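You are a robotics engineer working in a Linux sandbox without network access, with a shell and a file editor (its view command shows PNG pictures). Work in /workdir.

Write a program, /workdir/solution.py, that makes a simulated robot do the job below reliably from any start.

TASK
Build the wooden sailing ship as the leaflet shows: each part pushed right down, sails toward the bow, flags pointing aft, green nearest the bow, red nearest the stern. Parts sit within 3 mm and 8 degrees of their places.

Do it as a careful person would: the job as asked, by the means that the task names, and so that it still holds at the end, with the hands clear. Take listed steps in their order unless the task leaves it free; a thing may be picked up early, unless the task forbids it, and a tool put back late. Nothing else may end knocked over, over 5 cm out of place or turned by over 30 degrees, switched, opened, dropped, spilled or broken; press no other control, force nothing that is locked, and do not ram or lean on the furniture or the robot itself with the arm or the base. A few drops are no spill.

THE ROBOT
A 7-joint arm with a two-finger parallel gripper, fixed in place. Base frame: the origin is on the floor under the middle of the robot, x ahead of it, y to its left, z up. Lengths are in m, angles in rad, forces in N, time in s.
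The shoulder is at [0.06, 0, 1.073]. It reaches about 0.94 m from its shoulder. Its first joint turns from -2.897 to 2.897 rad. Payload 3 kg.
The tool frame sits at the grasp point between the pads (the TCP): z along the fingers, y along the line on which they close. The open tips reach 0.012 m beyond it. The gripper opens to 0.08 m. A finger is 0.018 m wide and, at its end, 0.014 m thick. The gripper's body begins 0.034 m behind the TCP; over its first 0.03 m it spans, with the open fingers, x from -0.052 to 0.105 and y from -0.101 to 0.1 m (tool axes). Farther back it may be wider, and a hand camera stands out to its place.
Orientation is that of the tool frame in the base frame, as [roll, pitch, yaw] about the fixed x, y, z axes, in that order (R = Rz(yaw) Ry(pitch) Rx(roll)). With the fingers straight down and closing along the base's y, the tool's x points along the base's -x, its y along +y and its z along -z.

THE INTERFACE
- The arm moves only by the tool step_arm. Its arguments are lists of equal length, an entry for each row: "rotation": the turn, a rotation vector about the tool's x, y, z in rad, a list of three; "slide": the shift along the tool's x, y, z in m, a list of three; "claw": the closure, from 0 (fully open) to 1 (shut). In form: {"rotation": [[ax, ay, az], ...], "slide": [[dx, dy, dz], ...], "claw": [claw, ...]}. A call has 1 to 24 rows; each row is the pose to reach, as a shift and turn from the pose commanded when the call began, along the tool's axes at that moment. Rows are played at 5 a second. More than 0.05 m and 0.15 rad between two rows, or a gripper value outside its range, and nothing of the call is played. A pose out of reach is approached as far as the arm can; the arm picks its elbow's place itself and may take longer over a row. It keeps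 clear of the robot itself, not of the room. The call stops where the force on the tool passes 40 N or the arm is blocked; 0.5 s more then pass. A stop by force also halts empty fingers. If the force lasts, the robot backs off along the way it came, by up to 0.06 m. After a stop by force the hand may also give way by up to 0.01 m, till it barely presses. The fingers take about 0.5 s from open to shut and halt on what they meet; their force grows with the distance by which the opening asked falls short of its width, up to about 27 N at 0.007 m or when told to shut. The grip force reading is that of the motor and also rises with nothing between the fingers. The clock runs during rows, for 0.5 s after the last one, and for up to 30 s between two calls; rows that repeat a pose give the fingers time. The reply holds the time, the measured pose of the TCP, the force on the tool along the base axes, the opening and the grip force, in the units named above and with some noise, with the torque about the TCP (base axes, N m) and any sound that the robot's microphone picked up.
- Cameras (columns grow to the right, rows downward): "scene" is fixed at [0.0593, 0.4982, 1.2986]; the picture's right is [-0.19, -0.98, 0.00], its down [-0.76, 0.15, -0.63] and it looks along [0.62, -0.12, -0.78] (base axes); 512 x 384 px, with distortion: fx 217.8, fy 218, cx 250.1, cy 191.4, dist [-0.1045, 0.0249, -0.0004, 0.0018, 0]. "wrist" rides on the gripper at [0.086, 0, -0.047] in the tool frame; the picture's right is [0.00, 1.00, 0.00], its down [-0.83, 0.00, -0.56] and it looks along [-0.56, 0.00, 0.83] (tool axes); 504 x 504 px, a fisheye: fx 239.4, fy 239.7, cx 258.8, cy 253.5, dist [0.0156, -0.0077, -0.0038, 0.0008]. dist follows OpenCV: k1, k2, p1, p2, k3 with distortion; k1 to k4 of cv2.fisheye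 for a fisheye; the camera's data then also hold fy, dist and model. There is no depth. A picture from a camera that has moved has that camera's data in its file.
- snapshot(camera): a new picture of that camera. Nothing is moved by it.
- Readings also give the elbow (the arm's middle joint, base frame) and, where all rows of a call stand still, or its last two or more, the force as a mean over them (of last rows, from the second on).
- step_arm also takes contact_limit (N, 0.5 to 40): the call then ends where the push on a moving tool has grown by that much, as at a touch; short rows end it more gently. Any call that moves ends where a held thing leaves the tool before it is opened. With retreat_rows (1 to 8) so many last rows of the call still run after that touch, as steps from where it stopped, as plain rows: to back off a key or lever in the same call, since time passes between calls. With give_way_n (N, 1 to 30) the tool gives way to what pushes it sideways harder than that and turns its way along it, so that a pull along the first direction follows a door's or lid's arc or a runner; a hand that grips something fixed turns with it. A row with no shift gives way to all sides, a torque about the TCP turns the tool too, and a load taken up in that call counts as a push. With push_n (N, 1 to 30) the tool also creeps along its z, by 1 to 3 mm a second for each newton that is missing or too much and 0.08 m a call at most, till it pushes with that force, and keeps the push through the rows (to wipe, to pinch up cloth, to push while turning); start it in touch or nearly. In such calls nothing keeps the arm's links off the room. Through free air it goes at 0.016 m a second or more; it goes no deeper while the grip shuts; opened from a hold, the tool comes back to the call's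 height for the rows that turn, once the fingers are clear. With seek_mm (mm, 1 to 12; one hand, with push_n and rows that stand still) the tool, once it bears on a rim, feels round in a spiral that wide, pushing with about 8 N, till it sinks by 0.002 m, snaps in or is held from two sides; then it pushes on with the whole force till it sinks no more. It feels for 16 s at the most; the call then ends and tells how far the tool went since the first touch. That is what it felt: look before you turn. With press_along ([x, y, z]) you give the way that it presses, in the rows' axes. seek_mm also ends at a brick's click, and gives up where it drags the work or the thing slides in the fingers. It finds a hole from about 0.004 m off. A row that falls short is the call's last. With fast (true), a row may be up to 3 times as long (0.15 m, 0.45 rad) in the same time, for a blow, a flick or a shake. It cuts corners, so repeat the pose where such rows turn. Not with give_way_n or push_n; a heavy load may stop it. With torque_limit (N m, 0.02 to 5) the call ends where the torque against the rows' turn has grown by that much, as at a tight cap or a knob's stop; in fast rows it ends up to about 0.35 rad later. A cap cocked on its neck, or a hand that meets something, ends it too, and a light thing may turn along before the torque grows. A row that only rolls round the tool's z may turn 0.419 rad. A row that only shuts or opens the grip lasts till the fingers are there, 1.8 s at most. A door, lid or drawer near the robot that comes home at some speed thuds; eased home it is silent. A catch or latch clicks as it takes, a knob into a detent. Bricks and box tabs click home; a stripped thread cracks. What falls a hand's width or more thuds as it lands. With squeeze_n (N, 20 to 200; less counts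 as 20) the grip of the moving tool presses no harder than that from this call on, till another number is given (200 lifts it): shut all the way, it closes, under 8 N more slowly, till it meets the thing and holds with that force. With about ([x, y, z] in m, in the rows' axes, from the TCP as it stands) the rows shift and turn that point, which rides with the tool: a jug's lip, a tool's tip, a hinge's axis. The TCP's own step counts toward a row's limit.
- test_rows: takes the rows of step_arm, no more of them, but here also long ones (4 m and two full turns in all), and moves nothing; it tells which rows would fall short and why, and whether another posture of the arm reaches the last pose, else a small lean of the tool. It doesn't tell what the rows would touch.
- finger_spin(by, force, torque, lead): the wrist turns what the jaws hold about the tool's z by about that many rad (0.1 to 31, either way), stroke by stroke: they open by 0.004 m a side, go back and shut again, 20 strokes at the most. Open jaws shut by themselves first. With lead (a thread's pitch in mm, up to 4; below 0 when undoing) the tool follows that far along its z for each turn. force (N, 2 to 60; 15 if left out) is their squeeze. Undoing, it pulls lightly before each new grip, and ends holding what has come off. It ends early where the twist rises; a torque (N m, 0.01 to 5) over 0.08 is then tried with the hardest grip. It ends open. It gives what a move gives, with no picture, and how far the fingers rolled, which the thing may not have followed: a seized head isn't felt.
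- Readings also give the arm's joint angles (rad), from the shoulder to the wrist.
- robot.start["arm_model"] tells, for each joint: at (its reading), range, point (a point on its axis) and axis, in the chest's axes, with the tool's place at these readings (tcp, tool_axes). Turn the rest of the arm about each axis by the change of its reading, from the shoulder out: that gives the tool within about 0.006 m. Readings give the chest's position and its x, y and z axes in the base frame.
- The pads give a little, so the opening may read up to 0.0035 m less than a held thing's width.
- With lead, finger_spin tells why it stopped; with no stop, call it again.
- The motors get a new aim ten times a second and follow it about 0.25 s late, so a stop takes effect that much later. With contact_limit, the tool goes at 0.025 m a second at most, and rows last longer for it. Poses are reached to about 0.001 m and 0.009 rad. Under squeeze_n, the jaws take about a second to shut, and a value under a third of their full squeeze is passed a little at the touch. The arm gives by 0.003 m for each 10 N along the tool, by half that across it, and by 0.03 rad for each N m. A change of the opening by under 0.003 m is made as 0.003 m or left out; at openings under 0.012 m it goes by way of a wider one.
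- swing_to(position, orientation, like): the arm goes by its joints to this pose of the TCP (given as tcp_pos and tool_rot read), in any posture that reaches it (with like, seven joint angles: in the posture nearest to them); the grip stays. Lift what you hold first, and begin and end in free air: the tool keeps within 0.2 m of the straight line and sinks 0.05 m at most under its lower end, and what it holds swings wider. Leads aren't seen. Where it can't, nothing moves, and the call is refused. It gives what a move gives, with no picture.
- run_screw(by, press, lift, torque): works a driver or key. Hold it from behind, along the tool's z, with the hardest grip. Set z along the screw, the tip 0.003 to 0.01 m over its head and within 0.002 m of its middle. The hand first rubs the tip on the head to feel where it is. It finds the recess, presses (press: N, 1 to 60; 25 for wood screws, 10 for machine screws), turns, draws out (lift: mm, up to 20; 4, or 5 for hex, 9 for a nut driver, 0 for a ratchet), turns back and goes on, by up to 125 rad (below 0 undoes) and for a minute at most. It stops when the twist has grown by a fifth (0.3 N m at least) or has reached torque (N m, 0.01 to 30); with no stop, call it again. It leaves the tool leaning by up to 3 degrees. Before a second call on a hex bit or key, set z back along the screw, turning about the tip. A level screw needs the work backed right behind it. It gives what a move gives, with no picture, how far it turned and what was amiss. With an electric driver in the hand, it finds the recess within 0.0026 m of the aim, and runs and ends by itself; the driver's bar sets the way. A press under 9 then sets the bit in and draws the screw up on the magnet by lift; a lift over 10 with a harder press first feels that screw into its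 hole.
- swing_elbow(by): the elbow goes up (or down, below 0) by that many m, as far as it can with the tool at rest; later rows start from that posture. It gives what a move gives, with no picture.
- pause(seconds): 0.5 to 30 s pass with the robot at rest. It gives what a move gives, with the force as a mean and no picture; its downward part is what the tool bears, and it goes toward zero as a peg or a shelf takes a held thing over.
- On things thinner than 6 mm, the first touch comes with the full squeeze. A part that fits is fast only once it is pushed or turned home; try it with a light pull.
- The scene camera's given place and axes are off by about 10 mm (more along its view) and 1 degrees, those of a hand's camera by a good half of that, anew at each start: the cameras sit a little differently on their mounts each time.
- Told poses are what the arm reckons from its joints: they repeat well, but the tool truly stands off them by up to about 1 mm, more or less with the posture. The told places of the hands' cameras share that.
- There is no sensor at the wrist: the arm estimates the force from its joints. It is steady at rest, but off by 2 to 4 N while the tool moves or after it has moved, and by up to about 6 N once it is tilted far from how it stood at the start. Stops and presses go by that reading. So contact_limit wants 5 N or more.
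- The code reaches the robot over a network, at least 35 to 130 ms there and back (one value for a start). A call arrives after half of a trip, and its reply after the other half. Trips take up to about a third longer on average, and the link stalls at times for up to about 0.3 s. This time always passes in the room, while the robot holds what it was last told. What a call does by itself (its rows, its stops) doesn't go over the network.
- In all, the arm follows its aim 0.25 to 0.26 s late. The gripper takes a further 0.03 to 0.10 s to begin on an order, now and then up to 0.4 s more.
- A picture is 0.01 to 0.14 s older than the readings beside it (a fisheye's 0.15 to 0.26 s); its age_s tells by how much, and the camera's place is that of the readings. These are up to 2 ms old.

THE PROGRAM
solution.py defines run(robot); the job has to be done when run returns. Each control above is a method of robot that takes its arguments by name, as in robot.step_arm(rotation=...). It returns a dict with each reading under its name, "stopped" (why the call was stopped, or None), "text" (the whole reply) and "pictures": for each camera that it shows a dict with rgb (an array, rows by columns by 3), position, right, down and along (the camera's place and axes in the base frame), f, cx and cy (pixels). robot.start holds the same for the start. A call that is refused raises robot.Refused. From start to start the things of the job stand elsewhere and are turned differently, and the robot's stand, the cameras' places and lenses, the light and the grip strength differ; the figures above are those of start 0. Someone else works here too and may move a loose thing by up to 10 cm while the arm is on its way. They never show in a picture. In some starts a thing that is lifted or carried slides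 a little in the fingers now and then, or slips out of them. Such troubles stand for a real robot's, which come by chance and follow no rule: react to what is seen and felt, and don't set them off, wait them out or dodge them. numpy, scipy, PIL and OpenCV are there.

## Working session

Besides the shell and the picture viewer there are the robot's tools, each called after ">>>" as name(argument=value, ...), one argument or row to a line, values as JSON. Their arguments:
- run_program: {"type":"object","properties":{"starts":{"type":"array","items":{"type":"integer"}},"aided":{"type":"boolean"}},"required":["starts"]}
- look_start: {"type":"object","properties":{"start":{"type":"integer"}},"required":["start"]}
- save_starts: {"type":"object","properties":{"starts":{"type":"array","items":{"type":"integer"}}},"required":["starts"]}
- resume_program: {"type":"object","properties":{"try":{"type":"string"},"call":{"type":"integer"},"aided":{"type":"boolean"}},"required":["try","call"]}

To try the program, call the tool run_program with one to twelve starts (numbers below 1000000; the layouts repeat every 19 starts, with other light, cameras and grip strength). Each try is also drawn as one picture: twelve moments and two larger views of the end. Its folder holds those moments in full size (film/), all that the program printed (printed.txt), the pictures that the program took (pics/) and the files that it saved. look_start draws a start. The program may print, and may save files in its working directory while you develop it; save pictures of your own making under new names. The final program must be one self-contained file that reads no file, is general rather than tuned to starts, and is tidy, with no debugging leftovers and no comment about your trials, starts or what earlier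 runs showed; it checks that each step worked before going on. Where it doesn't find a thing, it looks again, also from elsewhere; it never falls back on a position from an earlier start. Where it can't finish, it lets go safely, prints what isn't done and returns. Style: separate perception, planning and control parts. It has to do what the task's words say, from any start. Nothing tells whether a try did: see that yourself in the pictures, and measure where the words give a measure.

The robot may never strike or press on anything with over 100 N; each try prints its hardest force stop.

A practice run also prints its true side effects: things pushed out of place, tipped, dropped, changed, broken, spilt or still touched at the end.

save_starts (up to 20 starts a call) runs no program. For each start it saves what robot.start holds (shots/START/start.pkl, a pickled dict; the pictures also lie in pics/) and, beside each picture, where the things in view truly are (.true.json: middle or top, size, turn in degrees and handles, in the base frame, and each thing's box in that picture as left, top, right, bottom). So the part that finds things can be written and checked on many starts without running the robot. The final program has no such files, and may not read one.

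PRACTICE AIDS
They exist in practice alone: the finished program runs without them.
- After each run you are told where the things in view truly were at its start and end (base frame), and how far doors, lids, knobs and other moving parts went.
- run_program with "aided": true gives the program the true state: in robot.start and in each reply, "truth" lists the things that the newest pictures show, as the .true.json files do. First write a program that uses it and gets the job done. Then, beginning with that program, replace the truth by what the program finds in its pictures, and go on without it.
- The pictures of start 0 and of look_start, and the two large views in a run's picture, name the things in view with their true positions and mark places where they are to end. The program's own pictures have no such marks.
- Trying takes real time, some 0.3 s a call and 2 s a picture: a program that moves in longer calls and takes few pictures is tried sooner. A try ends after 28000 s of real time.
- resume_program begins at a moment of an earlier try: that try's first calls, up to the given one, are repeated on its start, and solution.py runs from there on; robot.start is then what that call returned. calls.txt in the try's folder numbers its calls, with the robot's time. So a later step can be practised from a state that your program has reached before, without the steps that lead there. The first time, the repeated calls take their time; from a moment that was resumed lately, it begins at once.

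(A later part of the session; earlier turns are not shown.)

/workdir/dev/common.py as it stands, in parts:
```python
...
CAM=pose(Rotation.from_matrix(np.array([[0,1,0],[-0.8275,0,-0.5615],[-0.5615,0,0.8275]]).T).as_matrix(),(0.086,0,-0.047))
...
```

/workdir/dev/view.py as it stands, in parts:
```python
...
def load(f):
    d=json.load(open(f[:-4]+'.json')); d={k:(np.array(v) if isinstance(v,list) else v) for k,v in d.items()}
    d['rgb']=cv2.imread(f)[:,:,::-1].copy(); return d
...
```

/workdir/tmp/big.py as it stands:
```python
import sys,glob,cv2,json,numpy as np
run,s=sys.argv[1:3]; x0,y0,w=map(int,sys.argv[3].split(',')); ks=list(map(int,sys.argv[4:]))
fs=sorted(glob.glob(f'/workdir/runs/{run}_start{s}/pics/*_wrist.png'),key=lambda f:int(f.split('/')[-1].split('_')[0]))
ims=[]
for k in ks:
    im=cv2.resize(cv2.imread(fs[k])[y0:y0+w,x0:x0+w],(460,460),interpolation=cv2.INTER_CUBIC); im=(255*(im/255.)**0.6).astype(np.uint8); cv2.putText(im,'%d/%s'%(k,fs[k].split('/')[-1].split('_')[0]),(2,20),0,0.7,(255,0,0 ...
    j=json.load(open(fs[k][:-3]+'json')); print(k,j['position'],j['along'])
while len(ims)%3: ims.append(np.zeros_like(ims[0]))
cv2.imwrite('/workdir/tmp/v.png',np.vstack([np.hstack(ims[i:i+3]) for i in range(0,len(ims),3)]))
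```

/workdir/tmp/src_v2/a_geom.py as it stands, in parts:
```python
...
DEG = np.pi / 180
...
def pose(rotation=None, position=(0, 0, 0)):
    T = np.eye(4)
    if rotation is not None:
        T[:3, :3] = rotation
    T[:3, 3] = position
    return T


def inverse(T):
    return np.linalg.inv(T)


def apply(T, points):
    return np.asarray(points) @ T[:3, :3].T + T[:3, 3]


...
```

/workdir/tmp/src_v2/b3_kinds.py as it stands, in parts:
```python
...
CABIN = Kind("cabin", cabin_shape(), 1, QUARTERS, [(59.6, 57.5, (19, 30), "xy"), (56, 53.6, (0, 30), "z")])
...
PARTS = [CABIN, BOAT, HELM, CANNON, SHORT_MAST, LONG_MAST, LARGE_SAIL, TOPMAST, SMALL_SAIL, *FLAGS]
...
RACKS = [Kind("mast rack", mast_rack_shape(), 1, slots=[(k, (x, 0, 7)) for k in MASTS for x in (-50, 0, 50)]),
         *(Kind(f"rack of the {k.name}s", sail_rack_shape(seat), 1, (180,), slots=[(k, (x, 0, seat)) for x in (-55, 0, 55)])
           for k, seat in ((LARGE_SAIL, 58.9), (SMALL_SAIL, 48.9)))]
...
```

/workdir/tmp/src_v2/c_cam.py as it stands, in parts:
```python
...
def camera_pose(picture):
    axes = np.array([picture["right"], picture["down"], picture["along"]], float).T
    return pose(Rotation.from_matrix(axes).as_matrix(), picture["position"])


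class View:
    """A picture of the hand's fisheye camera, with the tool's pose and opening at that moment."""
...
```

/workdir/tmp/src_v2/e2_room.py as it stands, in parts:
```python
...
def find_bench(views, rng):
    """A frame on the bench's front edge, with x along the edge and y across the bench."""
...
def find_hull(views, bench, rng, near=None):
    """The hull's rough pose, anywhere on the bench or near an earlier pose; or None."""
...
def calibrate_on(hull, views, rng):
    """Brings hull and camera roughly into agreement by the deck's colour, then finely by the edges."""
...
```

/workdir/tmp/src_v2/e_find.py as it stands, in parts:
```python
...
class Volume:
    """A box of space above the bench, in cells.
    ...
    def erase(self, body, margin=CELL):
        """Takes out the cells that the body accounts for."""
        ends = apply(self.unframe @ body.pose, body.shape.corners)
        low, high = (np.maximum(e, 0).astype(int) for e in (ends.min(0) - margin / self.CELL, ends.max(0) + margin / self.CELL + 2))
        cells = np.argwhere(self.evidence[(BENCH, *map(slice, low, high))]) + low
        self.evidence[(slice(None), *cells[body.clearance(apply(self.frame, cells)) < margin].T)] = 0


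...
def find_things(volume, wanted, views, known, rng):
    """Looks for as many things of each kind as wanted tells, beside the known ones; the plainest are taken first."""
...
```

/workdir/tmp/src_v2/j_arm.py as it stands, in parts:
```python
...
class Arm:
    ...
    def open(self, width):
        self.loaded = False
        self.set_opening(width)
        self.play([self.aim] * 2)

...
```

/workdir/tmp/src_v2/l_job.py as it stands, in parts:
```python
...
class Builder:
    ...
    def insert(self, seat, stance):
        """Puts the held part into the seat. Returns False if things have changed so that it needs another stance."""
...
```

```bash
cd /workdir; cat dev/common.py | head -60; cat src/e2_room.py | sed -n 1,135p | grep -n "^def " ; python tmp/big.py 035 242 100,100,300 40 41 42 43 44 47
```

```text
import pickle,glob,sys,time,json
sys.path.insert(0,'/workdir/dev')
for f in ['a_geom','b_shape','b2_parts','b3_kinds','c_cam','d_fit','e_find','e2_room','e3_track','f_kin','g_grasp','h_plan','i_moves']:
    if glob.glob(f'/workdir/src/{f}.py'): exec(compile(open(f'/workdir/src/{f}.py').read(),f'/workdir/src/{f}.py','exec'))
import view as vw
CAM=pose(Rotation.from_matrix(np.array([[0,1,0],[-0.8275,0,-0.5615],[-0.5615,0,0.8275]]).T).as_matrix(),(0.086,0,-0.047))
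def loadv(run,start):
    d=pickle.load(open(f'/workdir/runs/{run:03d}_start{start}/views.pkl','rb')); out=[]
    for x in d['views']:
        v=View(x['pic'],x['tool'],x['opening']); v.tag=x['tag']; v.truth=x.get('truth'); v.joints=x['joints']; out.append(v)
    return out
def loadp(run):
    out=[]
    for p in vw.pics(run)[1:]:
        v=View(p,None,0.08); v.tool=v.told@inverse(CAM); out.append(v)
    return out
def truths(V):
    seen={}
    for v in V:
        for t in v.truth or []: seen[(t['name'],tuple(t['centre']))]=t
    return list(seen.values())
def ortho(v,T,w,h,res):
    a,b=np.meshgrid((np.arange(int(w/res))+.5)*res-w/2,h/2-(np.arange(int(h/res))+.5)*res)
    uv=v.project(apply(T,np.stack([a,b,0*a],-1))).astype(np.float32)
    return cv2.remap(v.rgb,uv,None,cv2.INTER_CUBIC)
def crop(v,c,size,n,pts=(),up=EZ):
    """pinhole crop looking at c; pts: list of (points,color)"""
    e=v.camera[:3,3]; a=unit(c-e); r=unit(np.cross(a,up if abs(a@up)<0.995 else v.camera[:3,1])); u=np.cross(r,a)
    im=vw.bright(ortho(v,pose(np.array([r,u,-a]).T,c),size,size,size/n*0.9999)).copy(); D=np.linalg.norm(c-e)
    for P,col in pts:
        Q=P-e; k=D/(Q@a)*n/size
        for x,y in zip(Q@r*k+n/2-.5,-(Q@u)*k+n/2-.5):
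            if abs(x)<1e4 and abs(y)<1e4: cv2.circle(im,(int(x*16),int(y*16)),12,col,-1,cv2.LINE_AA,4)
    return im
def overlay(v,bodies,c,size,n,col=(0,0,255)):
    return crop(v,c,size,n,[(apply(b.pose,visible_edges(v,b,bodies)[0]),col) for b in bodies])
def shape_fit(make,par,free,items,reaches=(4,3,2,2,1.5),mount=False,spread=None,lam=1.0):
    """items: list of [pose, views, others]; refines par[free] and poses"""
    for reach in reaches:
        sh=make(par); D=[]
        for k in free:
            p2=dict(par); p2[k]+=1e-3; s2=make(p2)
            D.append((s2.edge_points-sh.edge_points)/1e-3 if s2.edge_points.shape==sh.edge_points.shape else 0*sh.edge_points)
        D=np.array(D).reshape(len(free),-1,3) if free else np.zeros((0,len(sh.edge_points),3)); tree=cKDTree(sh.edge_points); n=len(free)+6*len(items)+6
        sp=spread if spread is not None else [.01]*3+[.2]*3
        A=np.diag([lam]*len(free)+list(1/np.square(sp))*len(items)+([1e4]*3+[1e3]*3 if mount else [1e16]*6)); b=np.zeros(n); st=[0,0,0]
        bodies=[Body(sh,it[0]) for it in items]
        for i,(B,it) in enumerate(zip(bodies,items)):
            for v in it[1]:
                m=EdgeMatch(v,B,it[2],reach)
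                if not len(m.points): continue
                w,g,o,wt=m.terms(reach*0.6); idx=tree.query(m.points)[1]
                J=np.zeros((len(w),n)); J[:,:len(free)]=np.einsum('knc,nc->nk',D[:,idx],g@B.pose[:3,:3])
                J[:,len(free)+6*i:len(free)+6*i+6]=twist_jacobian(w,g,B.middle); cam=v.camera
                J[:,-6:]=-twist_jacobian(apply(inverse(cam),w),g@cam[:3,:3],0)
                A+=(J.T*wt)@J; b+=(J.T*wt)@o; st[0]+=(wt*o*o).sum(); st[1]+=wt.sum(); st[2]+=m.weight.sum()
        x=np.linalg.solve(A,b)
        for k,d in zip(free,x): par[k]+=d
        for i,(B,it) in enumerate(zip(bodies,items)): it[0]=nudged(B.pose,x[len(free)+6*i:len(free)+6*i+6],B.middle)
        View.mount_error=View.mount_error@pose(turn(x[-3:]),x[-6:-3])
7:def climb(score, starts, spread, rng, rounds=10):
20:def standing_poses(rows):
28:def spread_over(poses, points):
33:def find_bench(views, rng):
49:def deck_score(views, rows):
65:def find_hull(views, bench, rng, near=None):
78:def calibrate_on(hull, views, rng):
87:def find_leaflet(views, bench, hull, rng):
120:def find_clutter(volume, things):
40 [0.288, 0.587, 0.9497] [0.1503, 0.2892, -0.9454]
41 [0.3469, 0.5606, 0.9501] [0.1438, 0.2793, -0.9494]
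42 [0.4028, 0.5285, 0.9496] [0.1493, 0.2938, -0.9441]
43 [0.4625, 0.5234, 0.9494] [0.1074, 0.2028, -0.9733]
44 [0.2924, 0.4215, 0.95] [0.2701, 0.4858, -0.8313]
47 [0.3607, 0.5443, 0.9495] [0.0843, 0.1521, -0.9847]
```

View /workdir/tmp/v.png

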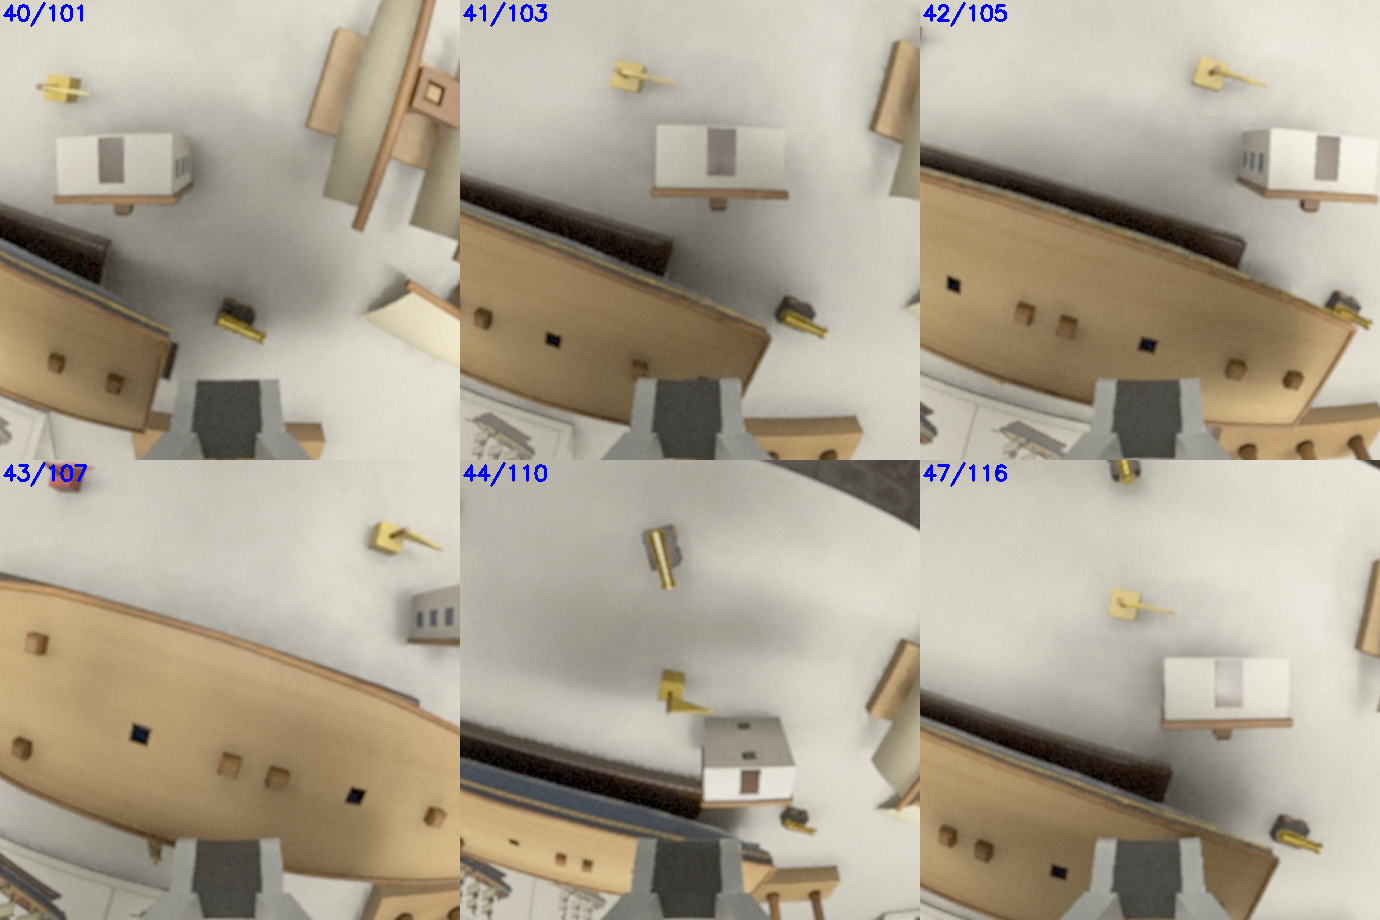

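```bash
cd /workdir; sed -n 1,86p src/e2_room.py; cat > tmp/c242.py <<'E'
import sys; sys.path.insert(0,'/workdir/dev')
from rl import *
import common
np.set_printoptions(precision=3,suppress=True,linewidth=200)
fs=sorted(glob.glob('/workdir/runs/035_start242/pics/*_wrist.png'),key=lambda f:int(f.split('/')[-1].split('_')[0]))
def V(k,o=0.08): p=vw.load(fs[k]); return View(p,camera_pose(p)@inverse(CAM),o)
rng=np.random.default_rng(0)
vs=[V(k) for k in (1,2,3)]
bench=find_bench(vs,rng); hull=find_hull(vs,bench,rng); print(calibrate_on(hull,[V(k) for k in range(4,12)],rng),hull.pose[:3,3])
vs=[V(k) for k in range(12,33)]
along=apply(inverse(bench),hull.middle)[0]
vol=Volume(bench,(along-.66,-.066,0),(along+.66,.59,.15),vs,[hull]); vol.erase(hull)
found=find_things(vol,collections.Counter({k:k.count for k in RACKS+PARTS}),vs,[hull],rng)
print([(t.kind.name,round(t.merit,2)) for t in found])
pickle.dump(dict(bench=bench,hull=hull.pose,me=View.mount_error,things=[(t.kind.name,t.pose) for t in found]),open('tmp/c242.pkl','wb'))
for T,m in CABIN.rests: print(T[2],m/DEG)
E
time python tmp/c242.py
```

```text
# =============================================================================
# Perception: the bench, the hull, the leaflet and the clutter
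# =============================================================================

def climb(score, starts, spread, rng, rounds=10):
    """The best row of parameters that a random search finds near the best of the starts, and its score."""
    def scores(rows):
        return np.concatenate([score(rows[k:k + 200]) for k in range(0, len(rows), 200)])

    rows = np.array(starts, float)
    for shrink in np.geomspace(1, 0.1, rounds):
        best = rows[np.argsort(-scores(rows))[:8]]
        rows = np.r_[best, np.repeat(best, 24, 0) + rng.normal(size=(24 * len(best), len(spread))) * spread * shrink]
    values = scores(rows)
    return rows[values.argmax()], values.max()


def standing_poses(rows):
    """Poses on the bench, from rows of x, y and heading."""
    poses = np.tile(np.eye(4), (len(rows), 1, 1))
    poses[:, :3, :3] = turn(np.outer(rows[:, 2], EZ))
    poses[:, :2, 3], poses[:, 2, 3] = rows[:, :2], BENCH_Z
    return poses


def spread_over(poses, points):
    """The points at each of the poses."""
    return (points @ poses[:, :3, :3].transpose(0, 2, 1) + poses[:, None, :3, 3]).astype(np.float32)


def find_bench(views, rng):
    """A frame on the bench's front edge, with x along the edge and y across the bench."""
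    strip = np.array([(x, y, 0) for y in (-0.016, -0.004, 0.004, 0.016) for x in np.linspace(-0.45, 0.45, 30)])

    def frames(rows):
        return standing_poses(np.c_[rows[:, 1] * np.cos(rows[:, 0]), rows[:, 1] * np.sin(rows[:, 0]), rows[:, 0] - np.pi / 2])

    def score(rows):
        points = spread_over(frames(rows), strip)
        paleness = sum(view.materials[..., BENCH][view.index(points)] * view.mask[view.index(points)] / 255 for view in views)
        return paleness[:, 60:].mean(1) - paleness[:, :60].mean(1)

    starts = itertools.product(np.arange(-90, 135, 2) * DEG, np.arange(0.2, 0.7, 0.015))
    return frames(climb(score, list(starts), (DEG, 0.005), rng)[0][None])[0]


def deck_score(views, rows):
    """How plainly the views show the deck, for rows of the hull's x, y and heading and of a shift of the camera."""
    rail = np.array(mirrored(RAIL, DECK)) * MM
    rail = np.linspace(rail, np.roll(rail, -1, 0), 2, endpoint=False).reshape(-1, 3)
    outward = unit(rail * (0.1, 1, 0))
    inside = np.r_[rail - 0.006 * outward, rail - 0.02 * outward]
    points = spread_over(standing_poses(rows), np.r_[inside, rail + 0.006 * outward, rail + 0.02 * outward])
    total = seen = 0
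    for view in views:
        at = view.index(points - (rows[:, None, 3:] @ view.camera[:3, :3].T).astype(np.float32))
        total = total + view.materials[..., PINE][at] * view.mask[at] / 255
        seen = seen + view.mask[at]
    pine = total / (seen + 0.3)
    return pine[:, :len(inside)].mean(1) - pine[:, len(inside):].mean(1)


def find_hull(views, bench, rng, near=None):
    """The hull's rough pose, anywhere on the bench or near an earlier pose; or None."""
    if near is None:
        places = apply(bench, np.mgrid[-0.45:0.45:0.03, 0.08:0.55:0.02, 0:1].reshape(3, -1).T)
        angles = np.arange(0, 360, 15) * DEG
    else:
        places = apply(near, np.mgrid[-0.13:0.14:0.02, -0.13:0.14:0.01, 0:1].reshape(3, -1).T)
        angles = np.arange(-48, 49, 6) * DEG + heading(near[:3, 0])
    starts = [(x, y, angle, 0, 0, 0) for x, y, _ in places for angle in angles]
    row, score = climb(lambda rows: deck_score(views, rows), starts, (0.02, 0.02, 0.1, 0, 0, 0), rng)
    return Thing(HULL, standing_poses(row[None])[0]) if score > (0.3 if near is None else 0.1) else None


def calibrate_on(hull, views, rng):
    """Brings hull and camera roughly into agreement by the deck's colour, then finely by the edges."""
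    x, y, angle = *hull.pose[:2, 3], heading(hull.pose[:3, 0])
    row, _ = max((climb(lambda rows: deck_score(views, rows), [(x, y, angle + flip, 0, 0, 0)],
                        (0.012, 0.012, 0.04, 0.005, 0.005, 0.008), rng, 14) for flip in (0, np.pi)), key=lambda r: r[1])
    hull.pose, View.mount_error = standing_poses(row[None])[0], View.mount_error @ pose(None, row[3:])
    return calibrate(hull, views)


0.8392472024931747 [0.516 0.544 0.74 ]
[('mast rack', np.float64(0.84)), ('cabin', np.float64(0.7)), ('long mast', np.float64(0.73)), ('short mast', np.float64(0.7)), ('short mast', np.float64(0.7)), ('small sail', np.float64(0.68)), ('small sail', np.float64(0.68)), ('large sail', np.float64(0.74)), ('large sail', np.float64(0.61)), ('green flag', np.float64(0.77)), ('red flag', np.float64(0.78)), ('topmast', np.float64(0.67)), ('topmast', np.float64(0.65)), ('yellow flag', np.float64(0.65)), ('topmast', np.float64(0.66)), ('cannon', np.float64(0.61)), ('rack of the small sails', np.float64(0.52)), ('rack of the large sails', np.float64(0.52)), ('large sail', np.float64(0.66)), ('small sail', np.float64(0.65)), ('lifeboat', np.float64(0.56)), ('cannon', np.float64(0.58)), ('helm', np.float64(0.53))]
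[0.    0.997 0.073 0.027] 26.943565315845973
[0.998 0.    0.068 0.028] 26.025267681695134
[-0.998  0.     0.068  0.028] 26.41545781047405
[-0.    -0.997  0.073  0.027] 27.052812001792216
[0. 0. 1. 0.] 58.75446416315347
[ 0.201  0.    -0.98   0.035] 25.94830941681509
real	0m49.194s
user	0m52.154s
sys	0m3.313s
```

```bash
cd /workdir; ls; wc -l src/*; cmp solution.py tmp/final_v2.py && echo same; cat tmp/c242.py
```

```text
dev
pics
runs
shots
solution.py
src
start0
tmp
   107 src/a_geom.py
   131 src/b2_parts.py
   118 src/b3_kinds.py
   183 src/b_shape.py
   134 src/c_cam.py
   107 src/d_fit.py
   132 src/e2_room.py
   154 src/e3_track.py
   299 src/e_find.py
    94 src/f_kin.py
   275 src/g_grasp.py
   260 src/h_plan.py
   228 src/i_moves.py
   142 src/j_arm.py
   261 src/k_look.py
   368 src/l_job.py
  2993 total
same
import sys; sys.path.insert(0,'/workdir/dev')
from rl import *
import common
np.set_printoptions(precision=3,suppress=True,linewidth=200)
fs=sorted(glob.glob('/workdir/runs/035_start242/pics/*_wrist.png'),key=lambda f:int(f.split('/')[-1].split('_')[0]))
def V(k,o=0.08): p=vw.load(fs[k]); return View(p,camera_pose(p)@inverse(CAM),o)
rng=np.random.default_rng(0)
vs=[V(k) for k in (1,2,3)]
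bench=find_bench(vs,rng); hull=find_hull(vs,bench,rng); print(calibrate_on(hull,[V(k) for k in range(4,12)],rng),hull.pose[:3,3])
vs=[V(k) for k in range(12,33)]
along=apply(inverse(bench),hull.middle)[0]
vol=Volume(bench,(along-.66,-.066,0),(along+.66,.59,.15),vs,[hull]); vol.erase(hull)
found=find_things(vol,collections.Counter({k:k.count for k in RACKS+PARTS}),vs,[hull],rng)
print([(t.kind.name,round(t.merit,2)) for t in found])
pickle.dump(dict(bench=bench,hull=hull.pose,me=View.mount_error,things=[(t.kind.name,t.pose) for t in found]),open('tmp/c242.pkl','wb'))
for T,m in CABIN.rests: print(T[2],m/DEG)
```

```bash
cd /workdir; cat src/e2_room.py
```

```text
# =============================================================================
# Perception: the bench, the hull, the leaflet and the clutter
# =============================================================================

def climb(score, starts, spread, rng, rounds=10):
    """The best row of parameters that a random search finds near the best of the starts, and its score."""
    def scores(rows):
        return np.concatenate([score(rows[k:k + 200]) for k in range(0, len(rows), 200)])

    rows = np.array(starts, float)
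    for shrink in np.geomspace(1, 0.1, rounds):
        best = rows[np.argsort(-scores(rows))[:8]]
        rows = np.r_[best, np.repeat(best, 24, 0) + rng.normal(size=(24 * len(best), len(spread))) * spread * shrink]
    values = scores(rows)
    return rows[values.argmax()], values.max()


def standing_poses(rows):
    """Poses on the bench, from rows of x, y and heading."""
    poses = np.tile(np.eye(4), (len(rows), 1, 1))
    poses[:, :3, :3] = turn(np.outer(rows[:, 2], EZ))
    poses[:, :2, 3], poses[:, 2, 3] = rows[:, :2], BENCH_Z
    return poses


def spread_over(poses, points):
    """The points at each of the poses."""
    return (points @ poses[:, :3, :3].transpose(0, 2, 1) + poses[:, None, :3, 3]).astype(np.float32)


def find_bench(views, rng):
    """A frame on the bench's front edge, with x along the edge and y across the bench."""
    strip = np.array([(x, y, 0) for y in (-0.016, -0.004, 0.004, 0.016) for x in np.linspace(-0.45, 0.45, 30)])

    def frames(rows):
        return standing_poses(np.c_[rows[:, 1] * np.cos(rows[:, 0]), rows[:, 1] * np.sin(rows[:, 0]), rows[:, 0] - np.pi / 2])

    def score(rows):
        points = spread_over(frames(rows), strip)
        paleness = sum(view.materials[..., BENCH][view.index(points)] * view.mask[view.index(points)] / 255 for view in views)
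        return paleness[:, 60:].mean(1) - paleness[:, :60].mean(1)

    starts = itertools.product(np.arange(-90, 135, 2) * DEG, np.arange(0.2, 0.7, 0.015))
    return frames(climb(score, list(starts), (DEG, 0.005), rng)[0][None])[0]


def deck_score(views, rows):
    """How plainly the views show the deck, for rows of the hull's x, y and heading and of a shift of the camera."""
    rail = np.array(mirrored(RAIL, DECK)) * MM
    rail = np.linspace(rail, np.roll(rail, -1, 0), 2, endpoint=False).reshape(-1, 3)
    outward = unit(rail * (0.1, 1, 0))
    inside = np.r_[rail - 0.006 * outward, rail - 0.02 * outward]
    points = spread_over(standing_poses(rows), np.r_[inside, rail + 0.006 * outward, rail + 0.02 * outward])
    total = seen = 0
    for view in views:
        at = view.index(points - (rows[:, None, 3:] @ view.camera[:3, :3].T).astype(np.float32))
        total = total + view.materials[..., PINE][at] * view.mask[at] / 255
        seen = seen + view.mask[at]
    pine = total / (seen + 0.3)
    return pine[:, :len(inside)].mean(1) - pine[:, len(inside):].mean(1)


def find_hull(views, bench, rng, near=None):
    """The hull's rough pose, anywhere on the bench or near an earlier pose; or None."""
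    if near is None:
        places = apply(bench, np.mgrid[-0.45:0.45:0.03, 0.08:0.55:0.02, 0:1].reshape(3, -1).T)
        angles = np.arange(0, 360, 15) * DEG
    else:
        places = apply(near, np.mgrid[-0.13:0.14:0.02, -0.13:0.14:0.01, 0:1].reshape(3, -1).T)
        angles = np.arange(-48, 49, 6) * DEG + heading(near[:3, 0])
    starts = [(x, y, angle, 0, 0, 0) for x, y, _ in places for angle in angles]
    row, score = climb(lambda rows: deck_score(views, rows), starts, (0.02, 0.02, 0.1, 0, 0, 0), rng)
    return Thing(HULL, standing_poses(row[None])[0]) if score > (0.3 if near is None else 0.1) else None


def calibrate_on(hull, views, rng):
    """Brings hull and camera roughly into agreement by the deck's colour, then finely by the edges."""
    x, y, angle = *hull.pose[:2, 3], heading(hull.pose[:3, 0])
    row, _ = max((climb(lambda rows: deck_score(views, rows), [(x, y, angle + flip, 0, 0, 0)],
                        (0.012, 0.012, 0.04, 0.005, 0.005, 0.008), rng, 14) for flip in (0, np.pi)), key=lambda r: r[1])
    hull.pose, View.mount_error = standing_poses(row[None])[0], View.mount_error @ pose(None, row[3:])
    return calibrate(hull, views)


def find_leaflet(views, bench, hull, rng):
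    """The leaflet, as the leaning plane behind the hull on which the views agree about the print; or None."""
    along, across, _ = apply(inverse(bench), hull.pose[:3, 3])
    views = sorted(views, key=lambda view: np.linalg.norm(view.eye - apply(bench, (along, across + 0.2, 0.08))))[:12]
    clear = [view.mask & ~view.covered_by([hull]) for view in views]
    prints = [cv2.GaussianBlur(np.log(v.smooth[..., 2] + 6), (0, 0), 1.5) for v in views]
    prints = [np.clip(image - cv2.blur(image, (21, 21)), -0.15, 0.15) * seen for image, seen in zip(prints, clear)]
    slope = np.array([0, np.cos(61.5 * DEG), np.sin(61.5 * DEG)])

    def frames(rows):
        feet = apply(bench, np.c_[np.full(len(rows), along), rows])
        return standing_poses(np.c_[feet[:, :2], rows[:, 1] + heading(bench[:3, 0])])

    def agreement(rows, columns, heights):
        points = spread_over(frames(rows), (columns[:, None, None] * EX + heights[:, None] * slope).reshape(-1, 3))
        places = [view.index(points) for view in views]
        ink = np.array([image[at] for image, at in zip(prints, places)])
        count = sum(seen[at].astype(np.float32) for seen, at in zip(clear, places))
        shared = (ink.sum(0) ** 2 - np.sum(ink ** 2, 0)) / (count * (count - 1) + 2)
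        return shared.reshape(len(rows), len(columns), -1).mean(2) / 0.15 ** 2

    starts = itertools.product(across + np.arange(0.06, 0.35, 0.006), np.arange(-15, 16, 3) * DEG)
    columns, heights = np.linspace(-0.15, 0.15, 36), np.linspace(0.02, 0.17, 16)
    row, score = climb(lambda rows: agreement(rows, columns, heights).mean(1), list(starts), (0.003, DEG), rng, 4)
    if score < 0.05:
        return None
    columns = np.arange(-0.45, 0.45, 0.003)
    printed = ndimage.uniform_filter1d(agreement(row[None], columns, np.linspace(0.01, 0.19, 60))[0], 5)
    printed = np.clip(printed / score - 0.3, -0.1, 0.3)
    middle = columns[np.convolve(printed, np.sqrt(np.hanning(142)).clip(0, 0.5), "same").argmax()]
    return Thing(LEAFLET, frames(row[None])[0] @ pose(None, middle * EX))


def find_clutter(volume, things):
    """Points on whatever else stands on the bench. Gaps in it count as filled, as pale things hardly show."""
    accounted = np.zeros(volume.counts[:2], np.uint8)
    for thing in things:
        corners = apply(volume.unframe @ thing.pose, thing.shape.outmost)[:, 1::-1].astype(np.int32)
        cv2.fillConvexPoly(accounted, cv2.convexHull(corners), 1)
    filled = ndimage.binary_dilation(volume.evidence[BENCH] > 100, np.ones((1, 1, 3), bool))
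    heights = np.logical_and.accumulate(filled[..., 1:], 2).sum(2) * ~ndimage.binary_dilation(accounted, iterations=5)
    heights = ndimage.grey_opening(heights * (heights > 4), (3, 3))
    heights = np.maximum(heights, ndimage.grey_closing(heights, (31, 31)) * (accounted == 0))
    heights = ndimage.maximum_filter(heights + 2 * (heights > 0), 2)[::2, ::2, None] // 2
    layers = np.arange(1, heights.max() + 1)
    return apply(volume.frame, 2 * (np.argwhere((layers <= heights) & (layers >= ndimage.minimum_filter(heights, 3))) + EZ))
```

```bash
cd /workdir; cat src/e_find.py
```

```text
# =============================================================================
# Perception: finding the kit's things
# =============================================================================

class Volume:
    """A box of space above the bench, in cells.

    evidence[m] tells how well each cell fits material m in the views; evidence[BENCH] how likely it is filled at all.
    """

    CELL = 3 * MM

    def __init__(self, bench, low, high, views, screens):
        """low and high are corners in the bench's frame; screens are bodies known to block the sight."""
        self.frame = bench @ pose(None, low) @ np.diag([self.CELL] * 3 + [1]) @ pose(None, (0.5, 0.5, 0.5))
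        self.unframe = np.linalg.inv(self.frame)
        self.counts = np.ceil(np.subtract(high, low) / self.CELL).astype(int)
        self.evidence = np.zeros((len(TONES), *self.counts), np.uint8)
        sights = [(view, view.bare, view.mask & ~view.covered_by(screens)) for view in views]
        nx, ny, nz = self.counts - 1
        for x, y in itertools.product(range(1, nx, 16), range(1, ny, 16)):
            self.fill(np.mgrid[x:min(x + 16, nx), y:min(y + 16, ny), :nz].reshape(3, -1).T, sights)
        before_floor = self.evidence[:, :, :max(0, int((0.03 - low[1]) / self.CELL))]
        before_floor[BENCH] = np.minimum(before_floor[BENCH], np.delete(before_floor, [BENCH, DARK], 0).max(0) | 1)

    def fill(self, cells, sights):
        """Drops the cells through which two views see the bare bench, and rates the others."""
        points = apply(self.frame, cells).astype(np.float32)
        middle = points.mean(0)
        sights = sorted(sights, key=lambda s: np.linalg.norm(s[0].eye - middle))
        sights = list(itertools.islice((s for s in sights if s[0].mask[s[0].index(points[::397])].any()), 10))
        doubts, left = np.zeros(len(points), np.uint8), np.arange(len(points))
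        for view, bare, _ in sights:
            doubts[left] += bare[view.index(points[left])]
            left = left[doubts[left] < 2]
        points = points[left]
        total, weight = np.zeros((len(left), len(TONES)), np.float32), np.full(len(left), 0.2, np.float32)
        for view, _, clear in sights:
            at = view.index(points)
            near = clear[at] / np.float32(np.sum((view.eye - middle) ** 2) / 0.05)
            total += near[:, None] * view.materials[at]
            weight += near
        total /= weight[:, None]
        total[:, BENCH] = np.clip(255 - 2 * total[:, BENCH], 2, 255)
        self.evidence[(slice(None), *cells[left].T)] = total.T / (1 + doubts[left])

    def cells_with(self, material, least):
        cells = np.flatnonzero(self.evidence[material] > 255 * least)
        return apply(self.frame, np.transpose(np.unravel_index(cells, self.counts)))

    def look_up(self, poses, points, materials):
        """The evidence (0 to 255) for the materials at the points, for each of the poses."""
        poses = (self.unframe @ poses)[:, :3].astype(np.float32)
        poses[:, :, 3] += 0.5
        points = np.c_[points, np.ones(len(points))].T.astype(np.float32)
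        found = []
        for some in np.array_split(poses, len(poses) * points.size // 100000 + 1):
            flat = materials.astype(np.int32)
            for axis, count in enumerate(self.counts.tolist()):
                flat = flat * count + (some[:, axis] @ points).clip(0, count - 1).astype(np.int32)
            found.append(self.evidence.take(flat))
        return np.concatenate(found)

    def erase(self, body, margin=CELL):
        """Takes out the cells that the body accounts for."""
        ends = apply(self.unframe @ body.pose, body.shape.corners)
        low, high = (np.maximum(e, 0).astype(int) for e in (ends.min(0) - margin / self.CELL, ends.max(0) + margin / self.CELL + 2))
        cells = np.argwhere(self.evidence[(BENCH, *map(slice, low, high))]) + low
        self.evidence[(slice(None), *cells[body.clearance(apply(self.frame, cells)) < margin].T)] = 0


@functools.cache
def probes(shape, count):
    """Points to test a pose with, and what to find there: the materials under the skin, and air beyond the edges."""
    shares = np.sqrt(np.bincount(shape.skin_materials, minlength=GREY)[:GREY] / len(shape.skin_materials))
    shares[shares < 0.25] = 0
    picks = [np.flatnonzero(shape.skin_materials == m)[:int(count * share / shares.sum())] for m, share in enumerate(shares)]
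    picks = np.concatenate(picks)
    outward = unit(shape.edge_left + shape.edge_right + 0.3 * unit(shape.edge_points - shape.middle))
    around = np.random.default_rng(0).permutation(shape.edge_points + 7 * MM * outward)
    around = around[shape.clearance(around) > 4 * MM][:count]
    return (np.r_[shape.skin_points[picks] - MM * shape.skin_normals[picks], around],
            np.r_[shape.skin_materials[picks], np.full(len(around), BENCH)])


def likeness(volume, shape, poses, count):
    """How well the volume shows the shape at each of the poses."""
    points, materials = probes(shape, count)
    groups = (materials[:, None] == np.unique(materials)).astype(np.float32)
    crowded, *each = (volume.look_up(poses, points, materials) @ (groups / groups.sum(0) / 255)).T
    sunk = BENCH_Z - (poses[:, 2, :3] @ shape.outmost.T).min(1) - poses[:, 2, 3]
    return np.exp(np.log(np.add(each, 0.02)).mean(0)) * abs(1 - crowded) ** 1.5 * np.clip(1.5 - sunk / (6 * MM), 0.05, 1)


def by_tilt(rests):
    """The rests in groups that are tilted alike."""
    groups = collections.defaultdict(list)
    for T, margin in rests:
        groups[round(T[2, 2], 1)].append((T, margin))
    return groups.values()


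def scatter(volume, kind, rests, rng, tries, loosely):
    """Random poses that put the kind's most telling material on cells that show it: in these rests, or loosely so."""
    shape = kind.shape
    material = max(set(shape.skin_materials) - {GREY}, key=lambda m: (m > DARK or m == CLOTH, np.sum(shape.skin_materials == m)))
    cells = volume.cells_with(material, 0.4)
    if not len(cells):
        return np.eye(4)[None]
    odds = np.array([margin * (len(rests) if T[2, 2] > 0.99 else 1) + 0.03 for T, margin in rests])
    poses = rng.choice([T for T, _ in rests], tries, p=odds / odds.sum())
    if loosely:
        poses[:, :3] = turn(rng.normal(0, (0.15, 0.4, 0), (tries, 3))) @ poses[:, :3]
    poses[:, :3] = turn(np.outer(rng.uniform(0, 2 * np.pi, tries), EZ)) @ poses[:, :3]
    anchors = rng.choice(shape.skin_points[shape.skin_materials == material], tries)
    anchors = (poses[:, :3, :3] @ anchors[..., None])[..., 0] + poses[:, :3, 3]
    cells = cells[np.argsort(cells[:, 2])]
    first, last = (np.searchsorted(cells[:, 2], BENCH_Z + anchors[:, 2] + z) for z in (-4 * MM, 0.09 if loosely else 4 * MM))
    chosen = cells[np.minimum(first + (rng.random(tries) ** 2 * (last - first)).astype(int), len(cells) - 1)]
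    poses[:, :3, 3] += chosen - anchors
    if not loosely:
        poses[:, 2, 3] += BENCH_Z + anchors[:, 2] - chosen[:, 2]
    return poses


def propose(volume, kind, rests, rng, count, loosely):
    """The likeliest poses of a kind, bred from random ones."""
    shape = kind.shape
    poses = scatter(volume, kind, rests, rng, 60000 if len(rests) == len(kind.rests) else 15000, loosely)
    scores = likeness(volume, shape, poses, 30)
    play = 1.0 if loosely else 0.0
    for keep, brood, step in ((40, 25, 6), (20, 25, 5), (10, 30, 4), (6, 40, 3), (4, 40, 2), (2, 60, 1.2)):
        poses = np.repeat(poses[distinct(shape, poses, scores, keep * count)], brood, 0)
        twists = rng.normal(size=(len(poses), 6)) * (1, 1, play, play, play, 1) * step * MM * np.repeat([1, 1.5 / shape.radius], 3)
        twists *= rng.random(twists.shape) < 0.6
        twists[::brood] = 0
        middles = poses[:, :3, :3] @ shape.middle + poses[:, :3, 3]
        poses[:, :3, :3] = turn(twists[:, 3:]) @ poses[:, :3, :3]
        poses[:, :3, 3] = middles + twists[:, :3] - poses[:, :3, :3] @ shape.middle
        scores = likeness(volume, shape, poses, 80 if step > 3 else 200)
    return [poses[k] for k in distinct(shape, poses, scores, count) if scores[k] > 0.12]


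def distinct(shape, poses, scores, count):
    """The indices of the best poses: no two alike, and only a few at any one place."""
    order = np.argsort(-scores)[:4000]
    middles = (poses[order, :3, :3] @ shape.middle + poses[order, :3, 3]).T.astype(np.float32)
    turns = poses[order, :3, :3].reshape(-1, 9).astype(np.float32)
    merit, chosen = scores[order] + 1e-6, []
    while len(chosen) < count and merit.any():
        best = merit.argmax()
        chosen.append(order[best])
        apart = np.sqrt(np.square(middles - middles[:, best, None]).sum(0))
        merit[apart < max(15 * MM, 0.6 * shape.radius)] *= 0.3 ** (1 / count ** 0.9)
        merit[(apart < 6 * MM) & (turns @ turns[best] > 2.85)] = 0
    return chosen


def nearest_views(views, point, count):
    showing = [view for view in views if view.mask[view.index(point)]]
    return sorted(showing, key=lambda view: np.linalg.norm(view.eye - point))[:count]


def neighbours(body, bodies, reach=0.06):
    """The other bodies that are near enough to hide a part of this one."""
    return [b for b in bodies if b is not body and b.clearance(body.middle[None])[0] < body.shape.radius + reach]


def colour_match(body, views, others):
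    """How well the pixels that should show the body fit its materials."""
    shape = body.shape
    picks = np.flatnonzero(shape.skin_materials != GREY)[:250]
    points, normals = apply(body.pose, shape.skin_points[picks]), shape.skin_normals[picks] @ body.pose[:3, :3].T
    matched = shown = 0
    for view in views:
        facing = np.sum(normals * unit(view.eye - points), 1)
        seen = np.flatnonzero((facing > 0.2) & view.shows(points))
        for screen in (body, *others):
            seen = seen[~screen.hides(view.eye, points[seen] + 0.3 * MM * normals[seen])]
        matched += facing[seen] @ view.materials[(*view.index(points[seen]), shape.skin_materials[picks[seen]])] / 255
        shown += facing[seen].sum()
    return matched / (shown + 5)


def settle(thing, views, others, reaches=(5, 3, 2), spread=(4 * MM,) * 3 + (0.15,) * 3, frame=None):
    """Fits the thing to the views and rates the result."""
    others = neighbours(thing, others)
    if thing.kind.slots is not None:
        thing.pose, spread = upright(thing.pose), np.multiply(spread, (1, 1, 0.01, 0.001, 0.001, 1))
    support = fit(thing, views, others, reaches, spread, frame) if views else 0
    thing.merit = support * np.sqrt(colour_match(thing, views, others))
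    return thing


def look_alikes(thing):
    """The poses in which the thing looks much the same: turned about its z and, for a fallen mast, end for end."""
    ends = [thing.pose]
    if thing.kind in MASTS and not racked(thing):
        ends.append(thing.pose @ pose(turn(EY * np.pi), EZ * (thing.shape.size[2] - 12 * MM)))
    return [at @ pose(turn(EZ * angle * DEG)) for at in ends for angle in (0, *thing.kind.alike)]


def best_variant(thing, views, others, rng=None, shakes=0):
    """The best fit among the poses in which the thing looks much the same and some random starts around it."""
    others = [other for other in others if other is not thing]
    best = max((settle(Thing(thing.kind, at), views, others) for at in look_alikes(thing)), key=lambda t: t.merit)
    for _ in range(shakes):
        levers = np.sqrt(np.sum(best.shape.size ** 2) - best.shape.size ** 2) / 2
        twist = np.r_[rng.normal(0, 2.5 * MM, 3), best.pose[:3, :3] @ rng.normal(0, np.minimum(4 * MM / levers, 0.3))]
        shaken = settle(Thing(thing.kind, nudged(best.pose, twist, best.middle)), views, others)
        best = max(best, shaken, key=lambda t: t.merit)
    return best


def overlap(a, b):
    """The larger share of either body's skin that lies inside the other or on it."""
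    if np.linalg.norm(a.middle - b.middle) > a.shape.radius + b.shape.radius:
        return 0.0
    return max(np.mean(x.clearance(apply(y.pose, y.shape.skin_points[:300])) < 0.5 * MM) for x, y in ((a, b), (b, a)))


def fits_in(thing, others):
    """Whether the thing rests on something and sinks into nothing, apart from a rack's slot."""
    height = thing.lowest - BENCH_Z
    if height < -8 * MM:
        return False
    if height > 10 * MM and thing.kind not in SAILS:
        if all(other.kind is LEAFLET or other.clearance(thing.skin[:300]).min() > 6 * MM for other in others):
            return False
    return all(overlap(thing, other) < (0.3 if thing.kind.holds(other.kind) or other.kind.holds(thing.kind) else 0.12)
               for other in others)


def slot_pose(place, angle):
    return pose(turn(EZ * angle * DEG), np.multiply(place, MM))


def slot_candidates(things, kinds):
    """Parts that may sit in the slots of these things, and racks in whose slots these things may sit."""
    parts = [Thing(kind, rack.pose @ slot_pose(place, angle)) for rack in things
             for kind, place in rack.kind.slots or () if kind in kinds for angle in (0, *rack.kind.alike)]
    racks = [Thing(rack, part.pose @ inverse(slot_pose(place, 0))) for part in things for rack in kinds
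             for kind, place in rack.slots or () if kind is part.kind and part.pose[2, 2] > 0.98]
    return parts + [Thing(rack.kind, upright(rack.pose)) for rack in racks if abs(rack.pose[2, 3] - BENCH_Z) < 8 * MM]


def upright(T):
    """The pose, set straight on the bench."""
    return pose(turn(EZ * heading(T[:3, 0])), (*T[:2, 3], BENCH_Z))


def find_things(volume, wanted, views, known, rng):
    """Looks for as many things of each kind as wanted tells, beside the known ones; the plainest are taken first."""
    found, doubtful, missing = [], [], collections.Counter(wanted)

    def refined(thing, least):
        shakes = 0 if thing.merit > 0.65 else 2 if thing.merit < least - 0.15 else 5
        close = nearest_views(views, thing.middle, 6)
        thing = best_variant(thing, close, known + found, rng, shakes)
        sibling = SIBLINGS.get(thing.kind)
        if sibling and thing.merit > least - 0.1:
            other = best_variant(Thing(sibling, thing.pose), close, known + found, rng, 2)
            return max(thing, other, key=lambda t: t.merit + 2 * t.shape.radius - (not fits_in(t, known + found)))
        return thing

    def take(thing, least):
        if thing.merit <= least:
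            doubtful.append(thing)
        elif missing[thing.kind] and fits_in(thing, known + found):
            found.append(thing)
            missing[thing.kind] -= 1
            volume.erase(thing)

    def choose(candidates, least):
        candidates = [t for t in candidates if fits_in(t, known + found)]
        for thing in candidates:
            settle(thing, nearest_views(views, thing.middle, 5), known + found, (6, 4, 2))
        for thing in sorted(candidates, key=lambda t: -t.merit - t.shape.radius):
            if missing[thing.kind] and thing.merit > 0.3 and fits_in(thing, known + found):
                take(refined(thing, least), least)

    def lacking(kinds):
        return [kind for kind in kinds if missing[kind]]

    def search(kinds, least, loosely):
        choose([Thing(kind, at) for kind in lacking(kinds)
                for at in propose(volume, kind, kind.rests, rng, 2 + 2 * missing[kind], loosely)], least)

    for least, loosely in ((0.6, False), (0.55, True), (0.5, False), (0.48, True), (0.46, True)):
        choose(slot_candidates(known + found, lacking(RACKS)), least - 0.07)
        search(RACKS + [CABIN], least - 0.07, False)
        choose(slot_candidates(known + found, lacking(PARTS)), least - 0.07)
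        search(SAILS, least, True)
        search([kind for kind in PARTS if kind not in SAILS], least, loosely)
    choose([Thing(kind, at) for kind in lacking(PARTS) for rests in by_tilt(kind.rests)
            for at in propose(volume, kind, rests, rng, 2 + missing[kind], False)], 0.46)
    for thing in sorted(doubtful, key=lambda t: -t.merit):
        take(thing, 0.42)
    return found
```

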